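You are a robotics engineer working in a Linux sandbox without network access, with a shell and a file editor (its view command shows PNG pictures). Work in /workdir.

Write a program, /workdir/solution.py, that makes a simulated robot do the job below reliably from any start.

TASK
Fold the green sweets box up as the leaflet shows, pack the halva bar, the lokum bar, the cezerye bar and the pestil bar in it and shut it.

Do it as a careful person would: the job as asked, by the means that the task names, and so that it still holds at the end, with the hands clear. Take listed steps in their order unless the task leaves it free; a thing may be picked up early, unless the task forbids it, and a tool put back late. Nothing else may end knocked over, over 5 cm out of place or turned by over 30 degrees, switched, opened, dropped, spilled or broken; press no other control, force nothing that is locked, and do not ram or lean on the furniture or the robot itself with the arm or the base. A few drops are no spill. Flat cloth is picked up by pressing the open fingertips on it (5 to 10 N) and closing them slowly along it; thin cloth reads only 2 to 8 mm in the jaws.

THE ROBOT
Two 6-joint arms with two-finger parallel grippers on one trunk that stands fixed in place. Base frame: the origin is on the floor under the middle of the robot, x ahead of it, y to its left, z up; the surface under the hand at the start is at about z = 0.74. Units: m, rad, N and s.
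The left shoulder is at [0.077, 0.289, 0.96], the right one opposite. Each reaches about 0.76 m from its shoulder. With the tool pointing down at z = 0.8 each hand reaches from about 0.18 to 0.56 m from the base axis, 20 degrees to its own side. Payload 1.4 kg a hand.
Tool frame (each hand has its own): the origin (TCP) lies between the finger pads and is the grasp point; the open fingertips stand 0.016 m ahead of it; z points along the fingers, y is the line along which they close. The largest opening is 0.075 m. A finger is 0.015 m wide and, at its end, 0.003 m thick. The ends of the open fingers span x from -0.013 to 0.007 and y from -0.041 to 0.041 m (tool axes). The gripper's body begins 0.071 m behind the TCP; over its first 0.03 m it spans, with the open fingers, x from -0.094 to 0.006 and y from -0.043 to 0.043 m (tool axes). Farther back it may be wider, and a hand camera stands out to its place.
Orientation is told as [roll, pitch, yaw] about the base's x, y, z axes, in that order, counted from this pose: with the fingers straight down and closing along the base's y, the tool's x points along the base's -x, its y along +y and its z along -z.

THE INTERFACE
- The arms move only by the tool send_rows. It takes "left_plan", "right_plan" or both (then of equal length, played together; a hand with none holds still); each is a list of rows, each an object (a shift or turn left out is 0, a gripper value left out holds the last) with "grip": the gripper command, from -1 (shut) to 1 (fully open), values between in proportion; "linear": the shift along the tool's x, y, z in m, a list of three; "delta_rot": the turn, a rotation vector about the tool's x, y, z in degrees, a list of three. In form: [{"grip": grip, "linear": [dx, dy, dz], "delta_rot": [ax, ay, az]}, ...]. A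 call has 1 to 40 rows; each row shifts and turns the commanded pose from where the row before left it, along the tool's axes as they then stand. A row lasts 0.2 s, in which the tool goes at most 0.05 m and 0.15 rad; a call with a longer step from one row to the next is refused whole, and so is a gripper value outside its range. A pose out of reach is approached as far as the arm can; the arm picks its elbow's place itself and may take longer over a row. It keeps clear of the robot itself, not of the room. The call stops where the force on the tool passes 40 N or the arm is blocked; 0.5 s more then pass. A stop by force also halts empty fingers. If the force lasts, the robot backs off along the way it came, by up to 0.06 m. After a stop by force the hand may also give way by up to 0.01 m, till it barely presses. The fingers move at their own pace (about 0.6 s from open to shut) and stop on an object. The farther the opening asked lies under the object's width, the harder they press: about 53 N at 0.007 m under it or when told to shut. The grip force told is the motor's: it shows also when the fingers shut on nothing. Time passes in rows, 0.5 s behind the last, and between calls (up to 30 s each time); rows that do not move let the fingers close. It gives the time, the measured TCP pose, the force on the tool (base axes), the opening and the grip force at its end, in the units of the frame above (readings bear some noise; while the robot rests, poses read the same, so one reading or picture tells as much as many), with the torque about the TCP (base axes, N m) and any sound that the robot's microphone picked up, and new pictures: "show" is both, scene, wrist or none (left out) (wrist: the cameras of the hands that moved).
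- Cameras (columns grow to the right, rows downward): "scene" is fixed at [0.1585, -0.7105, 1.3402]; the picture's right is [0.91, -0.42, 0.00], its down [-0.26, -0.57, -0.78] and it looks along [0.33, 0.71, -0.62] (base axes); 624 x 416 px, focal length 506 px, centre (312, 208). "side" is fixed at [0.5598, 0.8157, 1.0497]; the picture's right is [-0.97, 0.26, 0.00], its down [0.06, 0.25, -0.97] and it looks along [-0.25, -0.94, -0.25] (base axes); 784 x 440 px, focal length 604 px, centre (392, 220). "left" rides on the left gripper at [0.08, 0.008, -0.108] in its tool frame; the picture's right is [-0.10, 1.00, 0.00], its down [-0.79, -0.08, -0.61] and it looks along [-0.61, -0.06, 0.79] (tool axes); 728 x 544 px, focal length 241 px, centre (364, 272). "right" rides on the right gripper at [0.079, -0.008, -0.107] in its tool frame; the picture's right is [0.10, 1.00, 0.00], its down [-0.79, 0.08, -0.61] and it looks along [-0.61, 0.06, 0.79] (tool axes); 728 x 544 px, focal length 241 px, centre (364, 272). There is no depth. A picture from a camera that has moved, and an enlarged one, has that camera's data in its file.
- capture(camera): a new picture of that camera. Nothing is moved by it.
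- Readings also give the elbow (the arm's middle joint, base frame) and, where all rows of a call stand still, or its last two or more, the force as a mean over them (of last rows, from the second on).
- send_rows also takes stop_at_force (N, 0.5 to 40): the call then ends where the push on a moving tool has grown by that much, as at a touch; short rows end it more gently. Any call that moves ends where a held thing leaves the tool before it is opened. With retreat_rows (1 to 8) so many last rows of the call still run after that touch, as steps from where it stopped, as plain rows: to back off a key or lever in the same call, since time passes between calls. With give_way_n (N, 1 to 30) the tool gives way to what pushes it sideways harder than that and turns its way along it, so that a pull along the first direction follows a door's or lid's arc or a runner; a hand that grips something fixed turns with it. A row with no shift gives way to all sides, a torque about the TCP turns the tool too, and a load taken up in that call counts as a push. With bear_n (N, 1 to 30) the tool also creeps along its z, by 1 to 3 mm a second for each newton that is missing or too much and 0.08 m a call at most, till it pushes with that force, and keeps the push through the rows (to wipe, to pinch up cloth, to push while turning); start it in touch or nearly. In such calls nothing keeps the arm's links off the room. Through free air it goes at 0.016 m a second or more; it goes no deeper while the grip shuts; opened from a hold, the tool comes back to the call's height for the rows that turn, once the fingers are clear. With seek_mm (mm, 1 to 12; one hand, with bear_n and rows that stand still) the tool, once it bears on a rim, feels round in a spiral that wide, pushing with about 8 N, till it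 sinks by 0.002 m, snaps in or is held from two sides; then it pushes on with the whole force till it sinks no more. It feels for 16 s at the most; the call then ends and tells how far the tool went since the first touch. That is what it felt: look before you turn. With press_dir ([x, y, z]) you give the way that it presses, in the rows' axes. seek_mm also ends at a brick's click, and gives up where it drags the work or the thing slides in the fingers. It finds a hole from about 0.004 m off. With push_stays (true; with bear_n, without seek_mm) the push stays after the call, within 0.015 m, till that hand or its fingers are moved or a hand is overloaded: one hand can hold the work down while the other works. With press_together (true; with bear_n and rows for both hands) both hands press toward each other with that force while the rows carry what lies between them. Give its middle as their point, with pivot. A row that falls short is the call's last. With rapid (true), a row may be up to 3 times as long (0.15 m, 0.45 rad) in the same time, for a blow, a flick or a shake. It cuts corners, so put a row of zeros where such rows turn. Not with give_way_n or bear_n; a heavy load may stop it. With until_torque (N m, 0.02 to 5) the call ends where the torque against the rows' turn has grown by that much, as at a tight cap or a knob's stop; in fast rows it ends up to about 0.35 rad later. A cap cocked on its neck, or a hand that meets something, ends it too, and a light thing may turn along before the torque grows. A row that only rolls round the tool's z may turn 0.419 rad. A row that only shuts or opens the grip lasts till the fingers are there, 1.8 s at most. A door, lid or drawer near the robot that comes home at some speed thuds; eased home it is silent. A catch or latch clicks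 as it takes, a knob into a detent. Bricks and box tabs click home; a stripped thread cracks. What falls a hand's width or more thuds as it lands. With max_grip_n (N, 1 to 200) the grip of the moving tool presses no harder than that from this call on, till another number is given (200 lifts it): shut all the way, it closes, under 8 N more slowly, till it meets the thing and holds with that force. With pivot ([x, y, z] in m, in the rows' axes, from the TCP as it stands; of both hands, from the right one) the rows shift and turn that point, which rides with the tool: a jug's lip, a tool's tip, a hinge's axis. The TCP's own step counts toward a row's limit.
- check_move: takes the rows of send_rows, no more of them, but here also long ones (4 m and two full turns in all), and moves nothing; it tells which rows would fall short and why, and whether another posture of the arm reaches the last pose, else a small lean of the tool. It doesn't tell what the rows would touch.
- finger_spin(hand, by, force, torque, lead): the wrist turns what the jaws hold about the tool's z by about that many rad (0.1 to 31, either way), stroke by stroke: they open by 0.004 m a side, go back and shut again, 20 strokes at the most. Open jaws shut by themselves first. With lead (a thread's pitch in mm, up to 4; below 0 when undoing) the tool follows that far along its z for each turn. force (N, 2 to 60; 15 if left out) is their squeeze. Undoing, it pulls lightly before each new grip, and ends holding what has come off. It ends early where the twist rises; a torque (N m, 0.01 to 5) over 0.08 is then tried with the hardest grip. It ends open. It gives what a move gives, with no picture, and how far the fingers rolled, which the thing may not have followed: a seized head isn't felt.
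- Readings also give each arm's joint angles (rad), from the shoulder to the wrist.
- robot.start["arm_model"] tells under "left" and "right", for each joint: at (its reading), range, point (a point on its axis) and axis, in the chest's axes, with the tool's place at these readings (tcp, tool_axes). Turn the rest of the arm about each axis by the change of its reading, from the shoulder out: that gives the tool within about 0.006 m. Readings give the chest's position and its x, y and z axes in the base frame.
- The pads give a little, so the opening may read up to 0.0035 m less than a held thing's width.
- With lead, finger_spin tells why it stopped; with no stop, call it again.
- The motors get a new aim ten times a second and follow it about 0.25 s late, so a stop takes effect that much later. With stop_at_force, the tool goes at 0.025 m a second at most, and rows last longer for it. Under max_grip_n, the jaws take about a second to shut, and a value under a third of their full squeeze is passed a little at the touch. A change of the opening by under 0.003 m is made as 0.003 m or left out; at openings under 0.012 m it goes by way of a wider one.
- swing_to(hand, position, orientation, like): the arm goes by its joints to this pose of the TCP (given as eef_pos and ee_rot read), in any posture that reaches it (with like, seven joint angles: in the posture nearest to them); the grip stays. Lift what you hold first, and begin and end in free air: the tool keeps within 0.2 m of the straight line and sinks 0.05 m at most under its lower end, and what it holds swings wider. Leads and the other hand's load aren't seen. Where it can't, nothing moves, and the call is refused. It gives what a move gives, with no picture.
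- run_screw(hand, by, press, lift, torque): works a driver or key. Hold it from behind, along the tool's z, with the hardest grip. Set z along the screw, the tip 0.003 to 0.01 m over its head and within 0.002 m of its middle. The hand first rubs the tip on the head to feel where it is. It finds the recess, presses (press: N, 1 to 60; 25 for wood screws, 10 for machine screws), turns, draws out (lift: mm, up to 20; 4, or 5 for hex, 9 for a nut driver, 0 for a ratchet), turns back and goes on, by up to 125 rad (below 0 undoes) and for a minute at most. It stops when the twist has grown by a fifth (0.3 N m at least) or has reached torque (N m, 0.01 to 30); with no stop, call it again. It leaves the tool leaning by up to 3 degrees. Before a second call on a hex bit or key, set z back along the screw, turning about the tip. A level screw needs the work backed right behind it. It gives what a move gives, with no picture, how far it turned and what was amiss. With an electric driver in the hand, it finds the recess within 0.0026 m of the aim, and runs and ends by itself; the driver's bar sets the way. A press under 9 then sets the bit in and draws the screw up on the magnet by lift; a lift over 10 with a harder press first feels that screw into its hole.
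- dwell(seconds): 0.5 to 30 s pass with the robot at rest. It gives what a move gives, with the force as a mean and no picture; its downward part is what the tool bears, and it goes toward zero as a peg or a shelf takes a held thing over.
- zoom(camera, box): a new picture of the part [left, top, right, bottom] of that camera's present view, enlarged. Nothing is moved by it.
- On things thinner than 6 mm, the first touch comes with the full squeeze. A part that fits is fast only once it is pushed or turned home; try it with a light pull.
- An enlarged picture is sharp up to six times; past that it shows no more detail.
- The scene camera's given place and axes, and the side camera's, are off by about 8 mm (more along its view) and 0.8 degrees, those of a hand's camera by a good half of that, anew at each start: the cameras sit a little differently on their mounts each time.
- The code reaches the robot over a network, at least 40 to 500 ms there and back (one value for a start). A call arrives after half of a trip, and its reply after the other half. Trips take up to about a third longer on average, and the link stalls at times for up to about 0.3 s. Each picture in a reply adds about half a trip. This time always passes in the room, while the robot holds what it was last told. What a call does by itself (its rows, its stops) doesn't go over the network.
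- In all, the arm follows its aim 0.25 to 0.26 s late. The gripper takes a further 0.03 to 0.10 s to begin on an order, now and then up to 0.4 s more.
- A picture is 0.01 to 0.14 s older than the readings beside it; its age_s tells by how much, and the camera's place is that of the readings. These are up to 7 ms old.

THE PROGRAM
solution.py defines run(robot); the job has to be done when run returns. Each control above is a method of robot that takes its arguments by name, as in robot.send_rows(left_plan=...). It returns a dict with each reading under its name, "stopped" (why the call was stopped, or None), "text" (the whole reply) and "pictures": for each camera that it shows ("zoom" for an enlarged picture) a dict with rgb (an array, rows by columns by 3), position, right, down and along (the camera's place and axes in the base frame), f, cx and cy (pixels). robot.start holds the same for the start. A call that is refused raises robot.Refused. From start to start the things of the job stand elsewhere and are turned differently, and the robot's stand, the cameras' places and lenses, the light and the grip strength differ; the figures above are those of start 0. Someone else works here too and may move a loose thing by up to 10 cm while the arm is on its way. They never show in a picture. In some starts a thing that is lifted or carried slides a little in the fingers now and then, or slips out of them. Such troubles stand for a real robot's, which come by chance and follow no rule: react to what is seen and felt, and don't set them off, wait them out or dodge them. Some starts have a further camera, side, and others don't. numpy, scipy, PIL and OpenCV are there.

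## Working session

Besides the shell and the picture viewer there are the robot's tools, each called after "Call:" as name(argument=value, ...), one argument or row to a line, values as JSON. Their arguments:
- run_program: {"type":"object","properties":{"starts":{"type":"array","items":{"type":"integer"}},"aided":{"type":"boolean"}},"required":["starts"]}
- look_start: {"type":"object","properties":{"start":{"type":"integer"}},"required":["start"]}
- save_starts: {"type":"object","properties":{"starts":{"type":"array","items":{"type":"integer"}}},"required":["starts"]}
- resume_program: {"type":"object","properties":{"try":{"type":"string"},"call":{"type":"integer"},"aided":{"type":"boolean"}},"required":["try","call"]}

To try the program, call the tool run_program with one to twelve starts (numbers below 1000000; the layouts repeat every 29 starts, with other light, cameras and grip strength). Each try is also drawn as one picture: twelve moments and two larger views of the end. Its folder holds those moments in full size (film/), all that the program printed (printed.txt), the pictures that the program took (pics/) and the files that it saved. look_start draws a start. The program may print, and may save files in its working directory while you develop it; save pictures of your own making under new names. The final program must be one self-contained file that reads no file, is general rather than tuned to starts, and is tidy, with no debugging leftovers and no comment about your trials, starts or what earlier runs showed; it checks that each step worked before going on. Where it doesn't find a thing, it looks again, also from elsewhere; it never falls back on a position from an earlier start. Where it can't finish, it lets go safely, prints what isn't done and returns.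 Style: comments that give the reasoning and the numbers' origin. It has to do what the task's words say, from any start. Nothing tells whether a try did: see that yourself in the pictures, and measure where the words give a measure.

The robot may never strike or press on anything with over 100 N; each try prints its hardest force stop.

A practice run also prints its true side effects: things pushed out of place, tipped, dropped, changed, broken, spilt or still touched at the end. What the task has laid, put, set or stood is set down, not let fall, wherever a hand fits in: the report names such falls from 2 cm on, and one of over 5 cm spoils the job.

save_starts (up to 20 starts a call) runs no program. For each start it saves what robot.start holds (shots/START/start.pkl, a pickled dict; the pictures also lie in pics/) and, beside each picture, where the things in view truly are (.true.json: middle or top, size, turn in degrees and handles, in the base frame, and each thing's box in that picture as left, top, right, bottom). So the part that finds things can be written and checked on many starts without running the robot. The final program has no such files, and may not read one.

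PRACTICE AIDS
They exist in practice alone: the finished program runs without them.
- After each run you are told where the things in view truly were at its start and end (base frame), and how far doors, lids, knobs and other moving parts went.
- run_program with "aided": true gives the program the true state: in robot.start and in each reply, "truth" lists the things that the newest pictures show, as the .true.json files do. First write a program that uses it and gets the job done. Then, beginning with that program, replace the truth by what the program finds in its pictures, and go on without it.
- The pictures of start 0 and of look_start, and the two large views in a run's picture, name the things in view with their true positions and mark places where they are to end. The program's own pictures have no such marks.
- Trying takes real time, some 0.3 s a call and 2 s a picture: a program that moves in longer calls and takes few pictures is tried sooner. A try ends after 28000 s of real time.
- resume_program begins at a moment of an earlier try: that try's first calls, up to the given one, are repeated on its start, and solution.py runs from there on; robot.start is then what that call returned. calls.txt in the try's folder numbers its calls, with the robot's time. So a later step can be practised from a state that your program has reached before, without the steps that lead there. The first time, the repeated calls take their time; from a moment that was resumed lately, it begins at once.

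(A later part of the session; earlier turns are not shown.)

```bash
cd /workdir; cat dev/fold.py
```

```text
# ---------------------------------------------------------------- a fingertip on a panel
def _finger_edges():
    """Points along the four long edges of a finger: x, y from the pad, z."""
    up = np.r_[np.arange(0, 0.016, 0.001), np.arange(0.016, 0.047, 0.002)]
    thick = 0.0025 + 0.17 * up + 0.25 * np.maximum(up - 0.026, 0)
    front, rear = 0 * up + 0.006, -0.0053 - 0.85 * up
    return np.concatenate([np.c_[x, y, TIP[2] - up] for x, y in ((front, 0 * up), (front, thick), (rear, 0 * up), (rear, 0.0013 + thick / 2))])
FINGER_EDGES = _finger_edges()
SHUT_EDGES = np.r_[FINGER_EDGES, FINGER_EDGES * [1, -1, 1]]

def within(name, uv):
    """Whether points in the flat blank's axes lie on a panel (its convex hull)."""
    ring = cv2.convexHull(PANELS[name]['outline'].astype(np.float32))[:, 0].astype(float)
    t = np.roll(ring, -1, 0) - ring
    return np.all(uv @ np.c_[t[:, 1], -t[:, 0]].T <= np.sum(ring * np.c_[t[:, 1], -t[:, 0]], 1) + 1e-7, -1)

def normal(box, name, face=-1):
    return face * box.frames()[0][NAMES.index(name)][:, 2]

def way_off(box, name, face=-1):
    """The way off a panel's face: along its normal, but never down into the table."""
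    away = normal(box, name, face)
    away[2] = max(away[2], 0)
    return away / np.linalg.norm(away)

def touch(box, name, spot, R, opening, face=-1, finger=None):
    """TCP places, one for each R, at which a fingertip lies on a face of a panel (-1: the box's outside) at `spot` (mm).
    Where the finger's shank meets the panel's edge first, it stays that much short.
    `finger` is the side (+-1 along the tool's y) of the one that touches, if the jaws are open.
    Also gives the places of contact in the flat blank's axes."""
    Rs, ts = box.frames()
    Rp, t = Rs[NAMES.index(name)], ts[NAMES.index(name)]
    if finger is None:
        rays, tip = SHUT_EDGES @ R.transpose(0, 2, 1), R @ TIP
    else:
        side = np.stack([1 + 0 * finger, finger, 1 + 0 * finger], -1)[:, None]
        rays = ((FINGER_EDGES + [0, opening / 2, 0]) * side) @ R.transpose(0, 2, 1)
        tip = R @ TIP + R[..., 1] * finger[:, None] * opening / 2
    p = box.at(*spot, 0, name) - tip
    # The tip stays a centimetre under the panel's highest edge, so that this can't slip off it.
    brim = (PANELS[name]['outline'] @ Rp[2, :2]).max() + t[2]
    away = way_off(box, name, face)
    p[:, 2] = np.maximum(np.minimum(p[:, 2], brim - 0.010 - 0.1 * min(brim - TABLE, 0.04) + 0.022 * away[2] - tip[:, 2]), box.pos[2] - rays[..., 2].min(1))
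    local, d = (p[:, None] + rays - t) @ Rp, away @ Rp
    shift = (face * CARD / 2 - local[..., 2]) / d[2]
    hits = local[..., :2] + shift[..., None] * d[:2]
    shift = np.where(within(name, hits), shift, 0)
    return p + shift.max(1)[:, None] * away, hits[np.arange(len(p)), shift.argmax(1)]

def lever(name, uv):
    """How far points of a panel are from its crease."""
    x, y, _ = PANELS[name]['axis']
    return np.abs((uv - PANELS[name]['pivot'][:2]) @ [-y, x])

# A crease bent this far (degrees) ... keeps this much; past about 115 degrees it is crushed and keeps more.
PEAKS, KEPT = (0, 12, 42, 106, 138, 160), (0, 0, 17, 56, 78, 90)
def keeps(peak):
    return np.interp(peak, PEAKS, KEPT)

def turns(angles, axis):
    return rv(np.radians(angles)[:, None] * np.eye(3)[axis])

# ---------------------------------------------------------------- strokes
def joined(parts):
    return sum(parts.values(), []) if isinstance(parts, dict) else parts

class Stroke:
    """A move in many variants. keys(box, k) lists its steps for the variants k, in named parts if it has any; the first
    and last are in free air. `touching` names the panels that the fingers are meant to meet."""
    def __init__(self, box, keys, cost, touching):
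        steps = joined(keys(box, np.arange(len(cost))))
        self.box, self.keys, self.touching = box, keys, touching
        self.limit = dict.fromkeys(HANDS, 2.0)     # the ease that something else allows each hand and variant
        self.held = len(steps)                     # for how many steps the other hand holds the box
        self.helper = None                         # the stroke that it does after that
        self.cost = cost + np.max([s.cost + 0 * cost for s in steps], 0)
        hardest = int(np.argmax([np.abs(s.push).max() for s in steps]))
        self.samples = [steps[i] for i in sorted({*np.linspace(0, len(steps) - 1, 9).astype(int), 1, hardest})]
        # How well the hand clears the box itself is the same wherever the box lies.
        self.bound = np.full(len(cost), 1.3)
        for s in self.samples:
            k, balls = np.flatnonzero(self.bound > 0), hand_balls(s.opening)
            if len(k):
                c = s.p[k, None] + balls[:, :3] @ s.R[k].transpose(0, 2, 1)
                self.bound[k] = np.minimum(self.bound[k], clearance(c, balls[:, 3], panel_blocks(s.box), touching))
    def rate(self, W, h, box, quick=False, most=60, mate=NOBODY):
        """The best variants for a hand, with their ease less their cost; reach sifts them before clearance does."""
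        samples = [s if box is self.box else s.carried(self.box, box) for s in (self.samples[2::3] if quick else self.samples)]
        score = np.minimum(self.bound, self.limit[h])
        k = np.flatnonzero(score > 0.15)
        score = score[k]
        for step in ('reach', 'clearance'):
            for s in samples:
                if len(k):
                    new = (W.hands[h].chain.ik(s.p[k], s.R[k])[1] - 0.03) / 0.2 if step == 'reach' else ease(W, h, s.p[k], s.R[k], s.opening, s.box, mate, self.touching, 0.1, s.push[k])
                    score = np.minimum(score, new)
                    k, score = k[score > 0.15], score[score > 0.15]
            if step == 'reach' and mate is not NOBODY and len(k):
                s = samples[len(samples) // 2]
                score = np.minimum(score, ease(W, h, s.p[k], s.R[k], s.opening, s.box, mate, self.touching, 0.1, s.push[k]))
                k, score = k[score > 0.15], score[score > 0.15]
            order = np.argsort(self.cost[k] - score)
            if step == 'reach':
                order = order[:150:3] if quick else order[:400]
            k, score = k[order], score[order]
        return [(worth, h, i) for worth, i in zip(score - self.cost[k], k[:most])]
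    def steps(self, box, i):
        return [s.one() for s in joined(self.keys(box, np.array([i])))]
    def parts(self, box, i):
        return {name: [s.one() for s in part] for name, part in self.keys(box, np.array([i])).items()}

def sweep(W, h, steps):
    """The balls of an arm along a stroke."""
    return shape_of(W, h, [steps[j] for j in np.linspace(0, len(steps) - 1, 11).astype(int)])

def press_poses(W, h, places, states, mate, force):
    """Poses of the shut fingers on these places (listed best first), best first, each with its worth."""
    i, lean, toward, spin = grid(np.arange(len(places)), (12, 26, 38, 50), np.arange(0, 360, 30), np.arange(0, 360, 24))
    R = leaning(lean, toward, spin)
    p = np.array(places)[i] - apply(R, lowest_corner(R))
    cost = 0.002 * lean + 0.02 * i
    _, room, joints = W.hands[h].chain.ik(p, R)
    score = np.minimum((room - 0.03) / 0.2, 1.3)
    if len(mate[0]):
        # Crossed arms lock each other in: each wrist has to keep to its own side of the other.
        apart = (joints[:, 1, 1, None] - mate[0][:, 4 - ARM_BALLS, 1]) * (1 if h == 'left' else -1)
        score = np.minimum(score, 0.4 + apart.min(1) / 0.1)
    for box, who in [(states[0], (mate[0][::max(1, len(mate[0]) - 1)], [], mate[2]))] + [(b, NOBODY) for b in states[1:]] + [(states[0], mate)]:
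        k = np.flatnonzero(score > 0.15)
        k = k[np.argsort((cost - score)[k])]
        if who is mate:
            score[k[150:]], k = 0, k[:150]
        if len(k):
            score[k] = np.minimum(score[k], ease(W, h, p[k], R[k], 0.0, box, who, ROLL * int(places[0][2] > TABLE + 0.02), floor=0.15, push=np.r_[-force * UP, 0, 0, 0]))
    return [(score[k] - cost[k], (p[k], R[k])) for k in np.argsort(cost - score)[:4] if score[k] > 0.15]

def look_again(W, h):
    """A last look from a hand before it touches the box; if that has been moved, the stroke has to be planned anew."""
    before = W.box
    W.loosen(0.002, 1)
    look(W, [h])
    if max(np.linalg.norm(W.box.at(0, y) - before.at(0, y)) for y in (-100, 100)) > 0.025:
        raise Trouble('the box has moved')

def press(W, h, pose):
    """Come down on the box from just above, looking first, and keep it pressed on the table."""
    before = W.box
    look_again(W, h)
    p, R = carried(pose, before, W.box)
    move(W, h, [Key(p + 0.004 * UP, R)] + [Key(p, R, loads=[(-u * HOLD * UP, TIP)]) for u in (0.2, 0.6, 1)])
    W.hands[h].holds = True

HOLD = 14.0
def pair(W, stroke, box, spots):
    """The best hand and variant for a stroke with the box at this place, and poses for the other hand on the spots."""
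    options = sorted(sum((stroke.rate(W, h, box) for h in HANDS), []), reverse=True)
    best = -9, None, None, None
    for worth, h, i in options[:1] + options[2:40:7]:
        if worth < best[0] + 0.15:
            break
        if not spots:
            return worth, h, i, None
        steps = stroke.steps(box, i)
        if stroke.helper:
            worth = min(worth, max(stroke.helper.rate(W, other(h), box, mate=sweep(W, h, steps[stroke.held - 2:-5])), default=(-9,))[0])
        steps = steps[:stroke.held]
        states = [steps[j].box for j in np.linspace(0, len(steps) - 4, 6).astype(int)]
        poses = press_poses(W, other(h), [box.at(*s) for s in spots], states, sweep(W, h, steps), HOLD)
        if poses and min(worth, poses[0][0]) > best[0]:
            best = min(worth, poses[0][0]), h, i, poses
    return best

# ---------------------------------------------------------------- sliding the box to where a stroke is easy
def shifted(box, d):
    """The box moved by x, y (m) and turned (degrees)."""
    return Box(box.pos + [d[0], d[1], 0], Rz(d[2]) @ box.R, box.ang)

def slide_path(W, d):
    """The steps of a slide, which turns the box before, while or after shifting it, or None. The box must
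    meet nothing on the way, and its floor must stay where the table is known to be."""
    Rs, ts = W.box.frames()
    rim = (ts[E_PANEL] + apply(Rs[E_PANEL], E_POINT))[::3] - W.box.pos
    end = shifted(W.box, d)
    if any(cv2.pointPolygonTest(W.table, end.at(x, y)[:2].tolist(), False) < 0 for x in (-90, 90) for y in (-60, 60)):
        return None
    for corner in np.array([np.array(d) / 2, (d[0], d[1], 0), (0, 0, d[2])]):
        path = np.concatenate([np.linspace(a, b, int(np.abs((b - a) / [0.02, 0.02, 7]).max()) + 2) for a, b in ((0 * corner, corner), (corner, d))])
        points = np.array([W.box.pos + [x, y, 0] + rim @ Rz(turn).T for x, y, turn in path])
        gap = np.min([block_gap(points, 0, b).min(1) for b in (TRUNK['plate'], TRUNK['column'], *W.things.values())], 0)
        if gap.min() >= min(0.012, gap[0] - 0.001):
            return path
    return None

def handles(box):
    """Places where the jaws can pinch a standing wall: panel, spot and the bearing of its outside."""
    out = [('side' + t, (s * 120, y), 90 - 90 * s) for t, s in SIDES for y in (0, -30, 30) if box.ang['side' + t] > 55]
    return out + [('front', (x, -90), -90) for x in (0, -40, 40) if min(box.ang[n] for n in ('front', 'top', 'inner')) > 80]

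def drag_stroke(box, path):
    """The open fingertips press on the floor and take the box along, since they grip it twice as well as the table does."""
    out, side, flip = grid(np.arange(0, 180, 20), np.arange(-40, 41, 10), (90, -90))
    R_all = turns(out, 2) @ turns(side, 0) @ turns(flip, 2) @ R0
    def keys(box, k):
        def key(d, press, ahead=np.zeros(3)):
            b = shifted(box, d)
            R, pull = b.R @ R_all[k], 0.3 * ahead * [1, 1, 0] / (np.linalg.norm(ahead[:2]) + 0.001)
            return Key(b.at(0, 0, 1.5) - apply(R, lowest_corner(R) * [1, 0, 1]), R, 0.06, b, [(press * (pull - UP), TIP)])
        on = [key(path[0], press) for press in (2, 6, 12)] + [key(b, 12, b - a) for a, b in zip(path, path[1:])] + [key(path[-1], press) for press in (8, 2)]
        return [on[0].off(z * UP) for z in (0.025, 0.005)] + on + [on[-1].off(z * UP) for z in (0.006, 0.03)]
    return Stroke(box, keys, 0.003 * np.abs(side), ())

def slide_stroke(box, path, only=None):
    """The jaws pinch a wall and take the box along, lifted a little so that they don't press it on the table."""
    grips = [g for g in handles(box) if only in (None, g[0])]
    if not grips:
        return drag_stroke(box, path)
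    j, side, flip = grid(np.arange(len(grips)), np.arange(-40, 41, 10), (90, -90))
    out = np.array([g[2] for g in grips])[j]
    R_all = turns(out, 2) @ turns(side, 0) @ turns(flip, 2) @ R0
    def keys(box, k):
        def key(d, lift, opening):
            b = shifted(box, d)
            R = b.R @ R_all[k]
            return Key(np.array([b.at(*spot, 0, name) for name, spot, _ in grips])[j[k]] + lift * UP - R @ TIP, R, max(opening, 0.004), b, ask=opening)
        first = [key(path[0], 0.05, 0.034), key(path[0], 0, 0.034)] + [key(path[0], 0, 0)] * 5
        return first + [key(d, 0.004, 0) for d in path] + [key(path[-1], 0, 0)] + [key(path[-1], z, 0.034) for z in (0, 0, 0.05)]
    return Stroke(box, keys, 0.003 * np.abs(side) + 0.03 * (j % 3 > 0), [g[0] for g in grips] + ['top', 'inner'])

def better_place(W, stroke, spots, now):
    """The slide that makes a stroke easiest for the least effort, or None; found by sampling ever closer round the best."""
    def effort(d):
        return 0.1 + 1.2 * np.hypot(d[0], d[1]) + 0.002 * abs(d[2])
    found = []
    for spread in (1, 1.5, 0.5, 0.3):
        middle = max(found)[1] if found and spread < 1 else np.r_[(np.array([0.38, 0]) - W.box.pos[:2]) / 2, 0]
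        tries = middle + spread * RNG.normal(0, 1, (200, 3)) * [0.04, 0.06, 30]
        for d in itertools.islice((d for d in tries if slide_path(W, d) is not None), 20):
            b = shifted(W.box, d)
            worths = [max(stroke.rate(W, h, b, True), default=(-1,))[0] for h in HANDS]
            if stroke.helper:
                worths = np.minimum(worths, [max(stroke.helper.rate(W, other(h), b, True), default=(-1,))[0] for h in HANDS])
            if spots:
                far = [np.linalg.norm(b.pos[:2] - W.hands[other(h)].chain.foot[:2]) for h in HANDS]
                worths = np.minimum(worths, (0.64 - np.array(far)) / 0.1)
            found.append((min(max(worths), 1.0) - effort(d), tuple(d)))
    best = now, None
    for guess, d in sorted(found, reverse=True)[:8]:
        if guess > best[0] + 0.1:
            worth = min(pair(W, stroke, shifted(W.box, d), spots)[0], pair(W, slide_stroke(W.box, slide_path(W, d)), W.box, ())[0] + 0.4, 1.0) - effort(d)
            best = max(best, (worth, d), key=lambda o: o[0])
    return best[1]

def slide(W, d):
    reached = perform(W, slide_stroke(W.box, slide_path(W, d)), may_slide=False, max_grip_n=20)
< truncated lines 256-326 >
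...utward[2] + 0.94) * 8, 0, 1)
            if outward[2] < -0.6:
                rays = SHUT_EDGES @ R.transpose(0, 2, 1)
                height, ahead = rays[..., 2] - rays[..., 2].min(1, keepdims=True), -rays @ away
                ramp = np.degrees((np.where(height < 0.004, ahead, -1).max(1) - np.where(height < 0.018, ahead, -1).max(1)) / 0.014)
                key.cost += 0.004 * (25 - np.degrees(-R[..., 2] @ away)).clip(0) + 0.04 * np.maximum(-12 - ramp, 0)
            out.append(key)
        def off(key):
            return [key.off(-0.007 * key.into), key.off(-0.009 * key.into - 0.035 * key.R[..., 2])]
        ends, peak = off(out[0])[::-1] + off(out[-1]), out[len(there) - 1]
        # Leaning the force downward, as far as friction allows, keeps it from shoving the box.
        down = (peak.into - 0.4 * UP) / np.linalg.norm(peak.into - 0.4 * UP)
        hard = [peak.plus(u * crush * down) for u in (0.25, 0.5, 0.75, 1, 1, 1, 1, 0.6, 0.25) if crush]
        for key in out[len(there):]:
            key.into = None
        return ends[:2] + out[:len(there)] + hard + out[len(there):] + ends[2:]
    return Stroke(box, keys, 0.002 * lean + 0.04 * j + 0.15 * follow, (name, *touching))

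def jaw_axes(out, tilt, side, flip):
    """Tool axes, in the box's, with the jaws closing along the bearing `out`; `tilt` lifts the outer finger."""
    return Rz(out) @ Ry(-tilt) @ turns(side, 0) @ turns(flip, 2) @ R0

def jaw_tip(out, side, flip, which, opening):
    """The lowest corner of the outer (1) or inner (-1) finger's pad, in tool axes."""
    R = jaw_axes(out, 0, side, flip)
    return np.c_[lowest_corner(R)[:, 0], which * np.sign(R[..., 1] @ Rz(out)[:, 0]) * opening / 2, 0 * side + TIP[2]]

def scoop_stroke(box, shares, name, edges, out, rise=42, press=25.0, grip=24, span=0.066):
    """One fingertip presses the card on the table, the other squeezes a panel's cut edge and lifts it by friction
    as the hand tilts. `shares` tells how the bend spreads over the creases between the two."""
    j, side, flip = grid(np.arange(len(edges)), np.arange(-40, 41, 8), (90, -90))
    def keys(box, k):
        o = box.R @ Rz(out)[:, 0]
        def tip(which, w):
            return jaw_tip(out, side[k], flip[k], which, w)
        def edge(b):
            return np.array([b.at(*e, -1.5, name) for e in edges])[j[k]]
        # The inner fingertip stays where it is set down; the outer one starts on the table.
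        foot = edge(box) * [1, 1, 0] + (box.pos[2] + CARD / 2) * UP - span * o
        under = edge(box)[0, 2] - (box.pos[2] - CARD / 2)
        def key(b, inner, outer, opening=None):
            d = edge(b)[0] - foot[0]
            d = np.array([d @ o, d[2]])
            R = box.R @ jaw_axes(out, np.degrees(np.arctan2(d[1], d[0]) - np.arcsin(under / np.linalg.norm(d))), side[k], flip[k])
            w = opening or np.sqrt(d @ d - under ** 2)
            return Key(foot - apply(R, tip(-1, w)), R, w, b, [(-inner * press * UP, tip(-1, w)), (-outer * press * UP, tip(1, w))], opening or 0.0)
        down = key(box, 0.15, 0.15, OPEN)
        steps = [down.off(0.02 * UP), down.off(0.004 * UP), down, key(box, 0.5, 0.5, OPEN)] + [key(box, 0.5, 0.5) for _ in range(4)]
        steps[-1].least = span - 0.02
        steps += [key(box, 0.75, 0.25)]
        for a in np.linspace(0, rise, int(rise / 5) + 1):
            b = box.with_({n: box.ang[n] + share * a for n, share in shares.items()})
            steps.append(key(b, 1, 0))
            steps[-1].grip = grip if a else None
        rest = box.with_({n: max(keeps(b.ang[n]), box.ang[n]) for n in shares})
        end = key(b, 0.3, 0, OPEN)
        return steps + [end, end.off(0.006 * UP + 0.003 * o, box=rest), end.off(0.03 * UP + 0.003 * o, box=rest)]
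    return Stroke(box, keys, 0.004 * np.abs(side) + 0.03 * j, (name, *shares))

def roll_stroke(box, reach=26):
    """One finger of the open jaws pushes the inner wall over and down, `reach` mm from its crease; the other
    catches the front wall from outside. Then the two pinch the double wall, and the gripper's body presses it home."""
    far, lean, flip, most = grid((42, 53, 64), np.arange(-20, 21, 10), (90, -90), (22, 30, 38))
    x, side = np.sign(flip) * far, -np.sign(flip) * lean
    # The pictures tell the two creases apart only roughly, so the hand sets out from no more than what they can have kept.
    start = np.array([box.ang[n] for n in ROLL])
    start = np.r_[min(start[0], 52), start[1:] * 95 / max(start[1:].sum(), 95)]
    curl = max(start[1] + start[2] + 15, 60)
    def state(over):
        # A crease that has not been bent far yet is much stiffer than one that has.
        top = min(start[1] + (over - start[1:].sum()) * np.interp(start[2], (15, 40), (0.75, 0.5)), 90)
        return np.interp(over, (60, 100, 130, 152), (74, 80, 86, 90)), top, over - top
    path = [*np.linspace(start, state(curl), 7)] + [state(a) for a in np.linspace(curl, 158, 14)[1:]]
    def keys(box, k):
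        def push(angles):
            b, over = box.with_(dict(zip(ROLL, angles))), angles[1] + angles[2]
            # Both pads stick, so the hand tilts to keep the outer one at one height on the front wall.
            _, y, z = box.local(b.at(0, -118.3 - reach, -1.5, 'inner'))
            R = box.R @ turns(np.minimum(most[k], np.degrees(np.arctan2(z - 16, y + 68))), 0) @ jaw_axes(90, 0, side[k], flip[k])
            lead = np.sign(R[..., 1] @ box.R[:, 1])
            p = np.zeros((len(k), 3))
            for n in np.unique(x[k]):
                m = x[k] == n
                p[m] = touch(b, 'inner', (n, -118.3 - reach), R[m], 0.0, finger=lead[m])[0]
            # The other finger comes down well outside the front wall and only then closes in on it, with its tip or its pad.
            along, outward = R[..., 1] * lead[:, None], normal(b, 'front')
            to_brim = b.at(0, -111.5, -1.5, 'front') - p - R @ TIP
            gap = max((to_brim @ outward / -(along @ outward)).max(), -np.sum(to_brim * along, 1).min()) + np.interp(over, (100, 128), (0.012, 0))
            w = gap if over > 90 else np.clip(gap, 0.03, 0.05)
            if over > 122:
                return Key(p - along * w / 2, R, w, b, [(-5 * UP, TIP)])
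            out = Key(p - along * w / 2, R, w, b, [(-normal(b, 'inner') * over / 70, TIP)])
            out.into = -normal(b, 'inner')
            return out
        bare = box.copy(**dict.fromkeys((*ROLL, 'fear+', 'fear-'), 0))
        def astride(w, z, tilt=0, lean=0.0, force=0 * UP, at=TIP, grip=None):
            """The jaws `w` mm apart, their tips `z` mm high and the outer pad on the front wall's brim; they shut if given a grip."""
            R = box.R @ turns(np.full(len(k), tilt), 0) @ jaw_axes(90, 0, (1 - lean) * side[k] - lean * 27 * np.sign(flip[k]), flip[k])
            tips = np.array([box.at(n, *(Rx(tilt) @ (0, w / 2, z - 45))[1:] + (-68.1, 45)) for n in x[k]])
            key = Key(tips - R @ TIP, R, w / 1000, bare, [(force, at)], 0.0 if grip else None)
            key.grip = grip
            return key
        def heel(w, z, force, grip=None):
            key = astride(12, z, -3, 1, -force * UP, HEEL, grip)
            key.opening, key.ask = w / 1000, 0.0 if grip else w / 1000
            return key
        pushes = [push(a) for a in path]
        first, away = pushes[0], way_off(pushes[0].box, 'inner')
        return {'near': [first.off(0.009 * away - 0.03 * first.R[..., 2]), first.off(0.007 * away)],
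                'push': [key for key in pushes if key.into is not None],
                'pinch': [key for key in pushes if key.into is None] + [astride(w, 18, tilt, grip=25) for w, tilt in ((16, 2), (12, -1), (11, -3))],
                # The tabs clear the floor only while the wall's top is bent by less than 72 degrees. To unbend that, the
                # inner wall is let back until it is level, squeezed by its edge against its creases, and turned down.
                'unbend': [astride(w, z, force=2 * box.R[:, 1]) for w, z in ((25, 20), (40, 22), (50, 24), (60, 28), (60, 30))]
                          + [astride(w, 30, tilt, grip=45) for w, tilt in ((52, 0), (48, 0), (47, -6), (46, -12), (46, -17), (46, -17))]
                          + [astride(62, z, tilt) for z, tilt in ((30, -14), (30, -7), (50, 0))],
                'press': [astride(11, 18, -3, lean, grip=14) for lean in (0, 0.5, 1)] + [heel(10, z, f, 14) for z, f in ((16, 4), (13, 9), (11, 14), (10, 20))]
                         + [heel(18, z, f) for z, f in ((10, 20), (10, 26), (10, 31), (10, 12), (11, 2))]
                         + [heel(w, z, 0) for z, w in ((11, 20), (13, 45), (22, 70), (45, 70))],
                'leave': [astride(70, 85, 0, 0.5).off(-0.02 * box.R[:, 1])]}
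    return Stroke(box, keys, 0.003 * np.abs(lean - 10) + 0.002 * np.abs(far - 53) + 0.004 * np.abs(most - 30), ROLL + ('fear+', 'fear-'))
HEEL = np.array([-0.094, 0, -0.071])

def lid_state(total):
    """How a bend spreads over the creases of the back wall and the lid: the back wall goes first."""
    lid = max(0.2 * total, total - 90)
    return {'back': total - lid, 'lid': lid}

def lift_stroke(box, rise=90):
    """The jaws pinch a wing lightly, so that it can turn between them, and take the lid over far enough to stay upright."""
    s, y, side, flip, follow = grid((1, -1), (200, 180), np.arange(-40, 41, 10), (90, -90), (0.45, 0.6, 0.75))
    upright = box.with_({'wing+': 90, 'wing-': 90})
    def keys(box, k):
        def key(a, opening, lift=0.0, out=0.0):
            b = Box(box.pos, box.R, {**upright.ang, **lid_state(a)})
            R = box.R @ turns(follow[k] * a, 0) @ jaw_axes(0, 0, side[k], flip[k])
            spots = np.array([b.at(n * 112, m, -out, 'wing' + '-+'[int(n > 0)]) for n, m in zip(s[k], y[k])])
            return Key(spots - lift * R[..., 2] - R @ TIP, R, max(opening, 0.004), b, ask=opening)
        rest = keeps(lid_state(rise)['back']) + keeps(lid_state(rise)['lid']) + 4
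        return ([key(0, 0.046, 0.045, 8), key(0, 0.046, 0, 8)] + [key(0, 0, 0, out) for out in (8, 4, 0, 0, 0)]
                + [key(a, 0) for a in (*np.linspace(0, rise, 14)[1:], *np.linspace(rise, rest, 6)[1:])]
                + [key(rest, 0.046, 0, 8)] * 2 + [key(rest, 0.046, 0.04, 8)])
    return Stroke(box, keys, 0.002 * np.abs(side) + 0.3 * (0.75 - follow), ('wing+', 'wing-'))

def seat_stroke(box):
    """The end of the shut fingers, set level across the double wall, presses its top down."""
    x, side, across, yaw = grid((-60, -40, -20, 0, 20, 40, 60), np.arange(-40, 41, 10), (-8, 0, 8, 16), (-30, -15, 0, 15, 30, 150, 165, 180, 195, 210))
    R_all = turns(-across, 0) @ turns(side, 1) @ jaw_axes(90, 0, 0 * side, yaw)
    def keys(box, k):
        R = box.R @ R_all[k]
        key = Key(np.array([box.at(n, -61.5, 47.5) for n in x[k]]) - apply(R, lowest_corner(R) * [0, 1, 1]), R, 0.0, box)
        return [key.off(0.03 * UP), key.off(0.007 * UP)] + [key.plus(-f * UP) for f in (3, 8, 14, 20, 26, 29, 12, 2)] + [key.off(0.006 * UP), key.off(0.03 * UP)]
    # What counts is how level the fingertip's end lies across the wall; its inner corner may be a little lower.
    slope = np.degrees(np.arctan(R_all[:, 2, 0] / R_all[:, 1, 0]))
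    return Stroke(box, keys, 0.003 * np.abs(side) + 0.001 * np.abs(x) + 0.02 * np.abs(slope + 3) + 0.3 * np.abs(np.sin(np.radians(yaw))), ROLL)

def lid_over(box, total):
    """The back wall's and the lid's creases when the lid is pushed over: the wall goes on until it meets the ears."""
    lid = max(box.ang['lid'], total - 90.5)
    return {'back': total - lid, 'lid': lid}

# The flap's tip passes the front wall's top when the lid is 163 degrees over, and clears it if it is bent by 98 degrees or more.
# The back wall gives way and the box may slide, so the finger goes 9 mm farther. At 167 it has to leave.
TUCKING = (155, 155, 155, 155, 159, 162, 165, 167)
def tuck_stroke(box, bent=118):
    """Shut fingertips push the flap in until it is `bent` that far, and keep it so while the lid comes down."""
    x, lean, toward, spin = grid((0, 30, -30), (36, 44, 52), np.arange(-130, -49, 20), np.arange(0, 360, 15))
    R_all, loose = leaning(lean, toward, spin), min(box.ang['flap'], bent)
    def keys(box, k):
        def key(total, flap):
            R, b = box.R @ R_all[k], box.with_({'back': 90.5, 'lid': total - 90.5, 'flap': flap})
            p, uv = np.zeros((len(k), 3)), np.zeros((len(k), 2))
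            for n in np.unique(x[k]):
                p[x[k] == n], uv[x[k] == n] = touch(b, 'flap', (n, 260), R[x[k] == n], 0.0)
            # The crease takes about 0.06 N there for each degree.
            out = Key(p, R, 0.0, b, [(-0.06 * (flap - loose + 6) * normal(b, 'flap'), TIP)])
            out.cost = 30 * np.maximum(0.019 - lever('flap', uv), 0)
            return out
        on = [key(*state) for state in zip(TUCKING[:1] + TUCKING, np.minimum(np.linspace(loose, 2 * bent - loose, 9), bent))]
        away = normal(on[0].box, 'flap')
        return ([on[0].off(d * away) for d in (0.025, 0.005)] + on[1:]
                + [on[-1].off(z * UP - y * box.R[:, 1]) for y, z in ((0.008, 0.004), (0.016, 0.008), (0.03, 0.014), (0.06, 0.035))])
    return Stroke(box, keys, 0.002 * np.abs(toward + 90) + 0.002 * np.abs(x) + 0.004 * np.abs(lean - 45), ('flap', 'lid'))

GRASP = np.array([0.0, 0.0, 0.010])     # the tool point that is put 4 mm over a bar's middle
# The hand leans along the bar, and takes it at or beside its middle. For a far bar the jaws may also come askew
# or tilted: they set it straight as they shut.
BAR_SIDE, BAR_FLIP, BAR_END, BAR_ALONG, BAR_ASKEW, BAR_TILT = grid(np.arange(-48, 49, 8), (90, -90), (90, -90), (0, 0.014, -0.014), (0, 18, -18, 35, -35), (0, 14, -14))
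BAR_COST = 0.002 * np.abs(BAR_SIDE) + 5 * np.abs(BAR_ALONG) + 0.016 * np.abs(BAR_ASKEW) + 0.035 * np.abs(BAR_TILT)
BAR_AXES = jaw_axes(90, 0, BAR_SIDE, BAR_FLIP)
def bar_key(middle, R, k, lift, opening, box, ask=None):
    middle, R = middle + R[..., 0] * BAR_ALONG[k, None], R @ BAR_AXES[k]
    return Key(middle + (0.004 + lift) * UP - R @ GRASP, R, opening, box, ask=ask)

def pick_stroke(box, name, bar, opening):
    def keys(box, k):
        def key(lift, opening, ask=None):
            return bar_key(bar[0], bar[1] @ turns(BAR_ASKEW[k], 2) @ turns(BAR_TILT[k], 0), k, lift, opening, box, ask)
        return [key(z, opening) for z in (0.06, 0.025, 0)] + [key(z, 2 * BAR[1], 0.0) for z in (0, 0.02, 0.055)]
    return Stroke(box, keys, BAR_COST + 2 * (opening < 0.05) * (BAR_ASKEW != 0), (name,))

def put_stroke(box, spot, turn=0.0):
    """Set a bar down with its middle at `spot` (mm, the box's axes), along the box's y or turned from that."""
    def keys(box, k):
        def key(lift, opening, ask=None):
            return bar_key(box.at(*spot), box.R @ turns(BAR_END[k] + turn, 2), k, lift, opening, box, ask)
        return [key(z, 2 * BAR[1], 0.0) for z in (0.07, 0.05, 0.024, 0.004, 0)] + [key(z, 0.039) for z in (0, 0.022, 0.07)]
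    return Stroke(box, keys, BAR_COST, ('side+', 'side-'))
```

```bash
cd /workdir; cat dev/core.py
```

```text
# ---------------------------------------------------------------- hands
HANDS = ('left', 'right')
TABLE = 0.74
TIP = np.array([0.0, 0.0, 0.016])
PEAK = np.array([0.006, 0.0, 0.0155])
OPEN = 0.075

def carried(pose, before, after):
    """Poses that have moved with the box."""
    Q = after.R @ before.R.T
    return after.pos + (pose[0] - before.pos) @ Q.T, Q @ pose[1]

class Key:
    """One step of a hand, for one variant or an array of them: the true pose, the jaws' opening, the state of the
    box then, and the force and torque that the hand exerts. `loads` lists (force, tool point at which it acts)."""
    def __init__(self, p, R, opening=0.0, box=None, loads=(), ask=None):
        self.p, self.R, self.opening, self.box = p, R, opening, box
        self.ask = opening if ask is None else ask
        self.cost = 0.0
        self.into = None          # the way into a panel that resists with an unknown force
        self.rise = 0.0           # how steeply the finger has to rise with that panel's edge
        self.grip = None          # the force that the jaws are to be limited to from here on
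        self.least = 0.0          # the opening under which the jaws have missed what they should hold
        self.push = np.zeros(p.shape[:-1] + (6,))
        for force, point in loads:
            self.push[..., :3] += force
            self.push[..., 3:] += np.cross(apply(R, point), force)
    def one(self):
        key = Key(self.p[0], self.R[0], self.opening, self.box, ask=self.ask)
        key.push, key.into, key.rise, key.least, key.grip = self.push[0], self.into, self.rise, self.least, self.grip
        return key
    def plus(self, force):
        key = Key(self.p, self.R, self.opening, self.box, [(force, TIP)], self.ask)
        key.push += self.push
        return key
    def carried(self, before, after):
        """The same step when the box is at another place."""
        key = Key(*carried((self.p, self.R), before, after), self.opening, after.with_(self.box.ang), ask=self.ask)
        key.push = (self.push.reshape(-1, 3) @ before.R @ after.R.T).reshape(self.push.shape)
        return key
    def following(self, box):
        """The same step when the box has slid a little."""
        key = copy.copy(self)
        key.p, key.box = self.p + box.pos - self.box.pos, Box(box.pos, self.box.R, self.box.ang)
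        return key
    def off(self, shift, opening=None, box=None):
        """The same pose, shifted and without load."""
        return Key(self.p + shift, self.R, self.opening if opening is None else opening, box or self.box)

class Hand:
    load = NO_LOAD                    # balls round what it carries, in tool axes
    def __init__(self, start, name):
        self.name, self.chain = name, Chain(start, name)
        self.q = self.chain.q0.copy()
        self.slack = np.zeros(6)      # side of the gear play that each joint rests on, -1 to 1
        self.read(start)
        self.cmd = self.q.copy()      # joint angles of the commanded pose
        self.sense = np.zeros(6)      # side of the friction band that the command is on
        self.band = np.array([[-6, -25, -26, -14, -10, -11], [6, 25, 10, 17, 10, 11]]) / 1000
        self.aim = self.q.copy()      # joint angles wanted at the end of the last move
        self.push = np.zeros(6)       # force and torque about the TCP that it is to exert
        self.extra = np.zeros(3)      # the part of that force which makes up for a panel's resistance
        self.opening = OPEN
        self.holds = None             # the panel that it presses on the table
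        self.err = np.zeros(24)
    def read(self, r):
        self.stands_at(np.array(r[self.name + '_eef_pos'], float), rot_of(r[self.name + '_ee_rot']), np.array(r[self.name + '_joint angles'], float)[JOINTS])
        self.force = np.array(r[self.name + '_ft_force'], float)
        self.width = float(r[self.name + '_grip_width'])
    def stands_at(self, p_read, R_read, q):
        """The pose is told more finely than the joint angles, so these are fitted to it."""
        self.p_read, self.R_read = p_read, R_read
        p, R, J = self.chain.jac(q)
        q = q + np.linalg.solve(J.T @ J + 1e-5 * np.eye(6), J.T @ np.r_[p_read - p, lg(R_read @ R.T)])
        self.travel = np.abs(q - self.q)
        self.slack = np.clip(self.slack + (q - self.q) / 0.012, -1, 1)
        self.q = q
    def true(self, q=None, err=None, slack=None):
        q = self.q if q is None else q
        e = self.err if err is None else err
        slack = self.slack if slack is None else slack
        p, R = self.chain.fk(q + e[:6] + e[6:12] * slack)
        return p + e[12:15] + R @ e[18:21], rv(e[15:18]) @ R
    def camera(self, err=None):
        e = self.err if err is None else err
        p, R = self.true(err=e)
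        Q = rv(e[21:24])
        return p + R @ (PEAK + Q @ (self.eye[0] - PEAK)), R @ Q @ self.eye[1]
    def key(self, q=None):
        s = Key(*self.true(q), self.width, ask=self.opening)
        s.push = self.push
        return s
    def tip(self, point=TIP):
        p, R = self.true()
        return p + R @ point
    def solve(self, p, R, slack):
        """Joint readings at which the hand truly has this pose."""
        e = self.err
        shift = e[:6] + e[6:12] * slack
        q, room, _ = self.chain.ik(p - e[12:15] - R @ e[18:21], rv(-e[15:18]) @ R)
        return q - shift, room
    def command(self, q, sense, push):
        lo, hi = self.band
        q = self.chain.loaded(q, push) if np.any(push) else q
        return np.clip(q + (lo + hi) / 2 + sense * (hi - lo) / 2, self.chain.lo + 0.01, self.chain.hi - 0.01)
    def told(self, p, R, push):
        """Roughly the pose that is commanded when the hand truly has this one."""
        return self.chain.fk(self.command(self.solve(p, R, 0)[0], 0, push))
    def learn(self, before):
        """A move against next to no force shows how far each joint trails its command."""
        miss = self.aim - self.q
        for j in np.flatnonzero((np.abs(self.sense) == 1) & (((self.q - before) * self.sense > 0.004) | (miss * self.sense > 0))):
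            self.band[int(self.sense[j] > 0), j] += 0.5 * np.clip(miss[j], -0.012, 0.012)
        middle, half = np.clip(self.band.mean(0), -0.04, 0.04), np.clip((self.band[1] - self.band[0]) / 2, 0.002, 0.05)
        self.band = np.array([middle - half, middle + half])
    def follow(self, poses, pushes):
        """Commands that lead the hand through true poses, each a friction band ahead of the joints."""
        out, slack = [], self.slack.copy()
        if not np.any(self.push):
            self.aim = self.q
        for i, (p, R) in enumerate(poses):
            q, room = self.solve(p, R, slack)
            if room < 0:
                note('out of reach', self.name, np.round(p, 3), round(room, 3))
            slack = np.clip(slack + (q - self.aim) / 0.012, -1, 1)
            self.sense = np.clip(self.sense + (q - self.aim) / 0.002, -1, 1)
            self.aim = q
            self.push = np.array(pushes[i], float)
            out.append(self.command(q, self.sense, self.push))
        return out
    def rows(self, commands):
        out = []
        for q in commands:
            (p0, Ra), (p1, Rb) = self.chain.fk(self.cmd), self.chain.fk(q)
            w = lg(Ra.T @ Rb)
            n = int(max(np.linalg.norm(p1 - p0) / 0.049, np.linalg.norm(w) / 0.148)) + 1
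            for i in range(n):
                out.append({'linear': ((Ra @ rv(w * i / n)).T @ (p1 - p0) / n).tolist(), 'delta_rot': np.degrees(w / n).tolist()})
            self.cmd = q
        return out

def between(a, b, point=TIP, step=0.02, turn=6.0, least=1):
    """Poses from a (left out) to b that move the given tool point along a straight line."""
    (pa, Ra), (pb, Rb) = a, b
    ta, tb, w = pa + Ra @ point, pb + Rb @ point, lg(Rb @ Ra.T)
    n = max(least, int(max(np.linalg.norm(tb - ta) / step, np.degrees(np.linalg.norm(w)) / turn)) + 1)
    out = []
    for u in np.arange(1, n + 1) / n:
        R = rv(u * w) @ Ra
        out.append((ta + u * (tb - ta) - R @ point, R))
    return out

def pose_at(P, R, point=TIP):
    return np.asarray(P, float) - R @ point, R

FINE = (0.012, 0.006, 0.003, 0.002, 0.0015)      # how far from its expected place an edge is sought, round by round
WIDE = (0.03, 0.02) + FINE
class World:
    """The robot and one Kalman filter over the box, both arms' errors and the fixed cameras' errors."""
    NB = 4 + len(HINGES)
    def __init__(self, robot):
        self.robot, self.last = robot, robot.start
        self.hands = {h: Hand(robot.start, h) for h in HANDS}
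        self.fixed = {c: View(p) for c, p in robot.start['pictures'].items() if c not in HANDS}
        self.cam_err = {c: np.zeros(6) for c in self.fixed}
        sd = [0.05, 0.05, 0.002, 0.3] + [0.002] * len(HINGES)
        self.slot = {}
        for h, hand in self.hands.items():
            v = View(robot.start['pictures'][h])
            hand.eye = hand.mount = (v.pos - hand.p_read) @ hand.R_read, hand.R_read.T @ v.R
            self.slot[h] = slice(len(sd), len(sd) + 24)
            sd += [0.015, 0.015, 0.02, 0.035, 0.035, 0.035] + [0.004, 0.003, 0.003, 0.008, 0.008, 0.012] + LOCAL_SD + [0.004] * 3 + [0.007] * 3
        for c in self.fixed:
            self.slot[c] = slice(len(sd), len(sd) + 6)
            sd += [0.01] * 3 + [0.012] * 3
        self.P = np.diag(np.square(sd))
        self.cameras = [*HANDS, *self.fixed]
        self.box, self.table = None, None
        self.things = {}              # blocks round the leaflet and the bars that lie outside the box
        self.packed = {}              # the place across the box (mm) of each bar in it
        self.free = set()             # the creases that have been worked and aren't locked, so that they may move
        self.clicks, self.slipped = 0, False
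        self.tries = Counter()        # how often each step has been tried
        self.whim = 0.0               # how much chance counts in the choice of a stroke
    def took(self, r):
        self.last = r
        for h, hand in self.hands.items():
            before = hand.tip()
            hand.read(r)
            if hand.holds:
                # The fingertip grips the card better than the table does, so it moves only along with the box.
                self.box = Box(self.box.pos + (hand.tip() - before) * [1, 1, 0], self.box.R, self.box.ang)
            keep = np.exp(-np.linalg.norm(hand.travel) / 0.6)
            k = np.arange(12, 18) + self.slot[h].start
            hand.err[12:18] *= keep
            self.P[k] *= keep
            self.P[:, k] *= keep
            self.P[k, k] += (1 - keep ** 2) * np.square(LOCAL_SD)
        return r
    def play(self, commands, opening=None, rest=2, **options):
        plans = {h: self.hands[h].rows(c) for h, c in commands.items()}
        for h, w in (opening or {}).items():
            w = np.atleast_1d(w)
            self.hands[h].opening = w[-1]
            plans[h] = plans.get(h) or [{} for _ in w]
            for i, width in enumerate(w):
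                plans[h][i * len(plans[h]) // len(w)]['grip'] = float(np.clip(2 * width / OPEN - 1, -1, 1))
        n = max(map(len, plans.values())) + rest
        for i in range(0, n, 40):
            part = {h + '_plan': [dict(row) for row in (p + [{'linear': [0, 0, 0]}] * n)[i:min(n, i + 40)]] for h, p in plans.items()}
            r = self.took(self.robot.send_rows(**part, **options))
            if any(w in r['text'] for w in ('click','thud','crack')): note('SOUND',self.robot.n,[l for l in r['text'].split('\n') if any(w in l for w in ('click','thud','crack'))])
            self.clicks += r['text'].count('click')
            self.slipped = 'left the tool' in (r['stopped'] or '')
            # A row that falls short does no harm if the arm catches up by the last one.
            short = ' '.join(re.findall(r'out of reach[^:]*: row ([\d ]+)', r['text'])).split()
            if short: note('SHORT', [l[-120:] for l in r['text'].split('\n') if 'reach' in l])
            if r['stopped'] or str(min(n - i, 40)) in short:
                note('STOP', r['stopped'] and r['stopped'][:70], [r[h + '_ft_force'] for h in HANDS])
                # A stop makes the measured poses the commanded ones, so a hand that holds the box down has to press anew.
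                for h, hand in self.hands.items():
                    if r['stopped'] or h in plans:
                        push, hand.cmd, hand.aim, hand.push = hand.push, hand.q.copy(), hand.q.copy(), np.zeros(6)
                        if hand.holds and h not in plans and self.slipped:
                            self.took(self.robot.send_rows(**{h + '_plan': hand.rows(hand.follow([hand.true()] * 2, [push / 2, push]))}))
                return False
        return True
    def shift_state(self, dx):
        b = self.box
        self.box = Box(b.pos + dx[:3], axis_turn((0, 0, 1), dx[3]) @ b.R, {n: b.ang[n] + np.degrees(d) for n, d in zip(HINGES, dx[4:])})
        for h, hand in self.hands.items():
            hand.err += dx[self.slot[h]]
        for c in self.fixed:
            self.cam_err[c] += dx[self.slot[c]]
    def loosen(self, shift, turn, creases=0.0):
        """The box may have shifted (m) and turned, and its free creases may have moved (degrees), by about this much."""
        creases = np.radians(creases) * np.array([n in self.free for n in HINGES])
        self.P[:self.NB, :self.NB] += np.diag(np.square(np.r_[shift, shift, 0, np.radians(turn), creases]))
    def pin(self, angles):
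        """Creases that are locked at known angles."""
        k = [4 + HINGES.index(n) for n in angles]
        self.box, self.free = self.box.with_(angles), self.free - set(angles)
        self.P[k], self.P[:, k], self.P[k, k] = 0, 0, 0.01 ** 2
    def place_view(self, camera, pic):
        """The view at its corrected place, and how that place depends on the filter's state."""
        v = View(pic)
        H = np.zeros((6, len(self.P)))
        if camera in self.hands:
            hand = self.hands[camera]
            R = v.R @ hand.mount[1].T
            hand.stands_at(v.pos - R @ hand.mount[0], R, hand.q)
            v.pos, v.R = hand.camera()
            for j in range(24):
                p, R = hand.camera(hand.err + 1e-5 * np.eye(24)[j])
                H[:, self.slot[camera].start + j] = np.r_[p - v.pos, lg(R @ v.R.T)] / 1e-5
            v.noise = [0.0003] * 3 + [0.002] * 3
        else:
            e = self.cam_err[camera]
            v.pos, v.R = self.fixed[camera].pos + e[:3], rv(e[3:]) @ self.fixed[camera].R
            H[:, self.slot[camera]] = np.eye(6)
            v.noise = [0.0003] * 3 + [0.0002] * 3
        v.H, v.camera = H, camera
        balls = [shape_of(self, h) for h in HANDS]
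        v.balls = np.concatenate([b[0][0] for b in balls]), np.concatenate([b[2] for b in balls])
        v.range, v.green = np.linalg.norm(v.pos - self.box.pos), np.clip(v.feat[..., 0] / 0.1, -1, 1) * unhidden(v)
        return v
    def trial(self, views, guesses, reaches=FINE, moved=0.0):
        """The state fitted to pictures from the best of some guesses at the box, which may have `moved` that far unseen."""
        P = self.P + np.diag(np.square(np.r_[moved, moved, 0, 5 * moved, np.zeros(len(self.P) - 4)]))
        H = np.vstack([np.eye(self.NB, len(P))] + [v.H for v in views])
        S = H @ P @ H.T + np.diag(np.square([1e-5] * self.NB + sum((v.noise for v in views), [])))
        K, trials = P @ H.T @ np.linalg.inv(S), []
        for box in guesses:
            placed_views = [copy.copy(v) for v in views]
            z, S_after, good, seen, fitted = fit(box, placed_views, S, reaches)
            trials.append(SimpleNamespace(box=box, z=z, step=K @ z, P=P - K @ (S - S_after) @ K.T, good=good, seen=seen, fitted=fitted, views=placed_views, moved=moved,
                                          score=good.sum() - 0.3 * seen.sum() + 0.15 * green_covered(fitted, placed_views), share=good.sum() / max(seen.sum(), 60)))
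        return max(trials, key=lambda t: t.score + 4 * (t is trials[0]))
    def accept(self, trial, views):
        self.box, self.P = trial.box, (trial.P + trial.P.T) / 2
        self.shift_state(trial.step)
        for v, d in zip(views, trial.z[self.NB:].reshape(-1, 6)):
            v.pos, v.R = v.pos + d[:3], rv(d[3:]) @ v.R
LOCAL_SD = [0.0015] * 3 + [0.006] * 3

def fit(box, views, prior, reaches):
    """The step of the box's pose, its creases and each camera's pose that makes the outlines match."""
    nb = World.NB
    x = np.zeros(len(prior))
    stiffness = np.linalg.inv(prior)
    first = [(v.pos.copy(), v.R.copy()) for v in views]
    def place(x):
        for i, (v, (p, R)) in enumerate(zip(views, first)):
            d = x[nb + 6 * i:nb + 6 * i + 6]
            v.pos, v.R = p + d[:3], rv(d[3:]) @ R
        return Box(box.pos + x[:3], axis_turn((0, 0, 1), x[3]) @ box.R, {n: box.ang[n] + np.degrees(d) for n, d in zip(HINGES, x[4:])})
    for reach in reaches:
        b = place(x)
        Rs, ts = b.frames()
        rs, Js, ws, noises, panels, seen = [], [], [], [], [], []
        for i, v in enumerate(views):
            e = visible_edges(v, (Rs, ts))
            off, w = find_edges(v, e, reach)
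            m = w > 0
            k, scale = E_PANEL[e['k'][m]], e['scale'][m]
            P = ts[k] + np.einsum('nij,nj->ni', Rs[k], e['flat'][m])
            q, n = (P - v.pos) @ v.R, e['normal'][m]
            g = np.c_[n, -np.sum(n * q[:, :2], 1) / q[:, 2]] @ v.R.T    # metres across the edge per metre of the point
            J = np.zeros((len(P), len(x)))
            J[:, :3], J[:, 3] = g, np.cross(P - b.pos, g)[:, 2]
            for j, name in enumerate(HINGES):
                R, t = Rs[j + 1], ts[j + 1]
                J[:, 4 + j] = RIDES[j + 1, k] * (np.cross(P - t - R @ PANELS[name]['pivot'], g) @ (R @ PANELS[name]['axis']))
            J[:, nb + 6 * i:nb + 6 * i + 6] = -np.c_[g, np.cross(P - v.pos, g)]
            rs.append(-off[m] / scale), Js.append(J), ws.append(w[m]), noises.append(np.hypot(0.0005, 0.7 / scale))
            panels.append(k), seen.append(E_PANEL[e['k']])
        r, J, weight, noise, panel, seen = map(np.concatenate, (rs, Js, ws, noises, panels, seen))
        dx = np.zeros(len(x))
        for width in (reach, reach / 2, reach / 4, reach / 4):
            c = np.maximum(width, noise)
            w = 0.5 * weight / (1 + ((r + J @ dx) / c) ** 2) ** 2 / c ** 2
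            A = J.T @ (J * w[:, None]) + stiffness
            dx = -np.linalg.solve(A, J.T @ (w * r) + stiffness @ x)
        x += dx
    good = np.abs(r + J @ dx) < 1.5 * noise
    return x, np.linalg.inv(A), np.bincount(panel[good], minlength=len(NAMES)), np.bincount(seen, minlength=len(NAMES)), place(x)

def green_covered(box, views):
    """The area of green that the box covers in the pictures, less that of other colours, in squares of 4 mm."""
    total = 0
    for v in views:
        step = max(0.004 * v.f / v.range, 3)
        uv = np.stack(np.meshgrid(*[np.arange(0, n, step) for n in v.size]), -1).reshape(-1, 2).astype(int)
        uv = uv[first_hit(box.frames(), v.pos, v.rays(uv))[1] >= 0]
        total += v.green[uv[:, 1], uv[:, 0]].sum() * (step * v.range / v.f / 0.004) ** 2
    return total

def _rides():
    M = np.eye(len(NAMES))
    for i, n in enumerate(NAMES[1:], 1):
        M[:, i] += M[:, NAMES.index(PANELS[n]['parent'])]
    return M
RIDES = _rides()   # RIDES[a, b] is 1 where panel b moves with crease a
```

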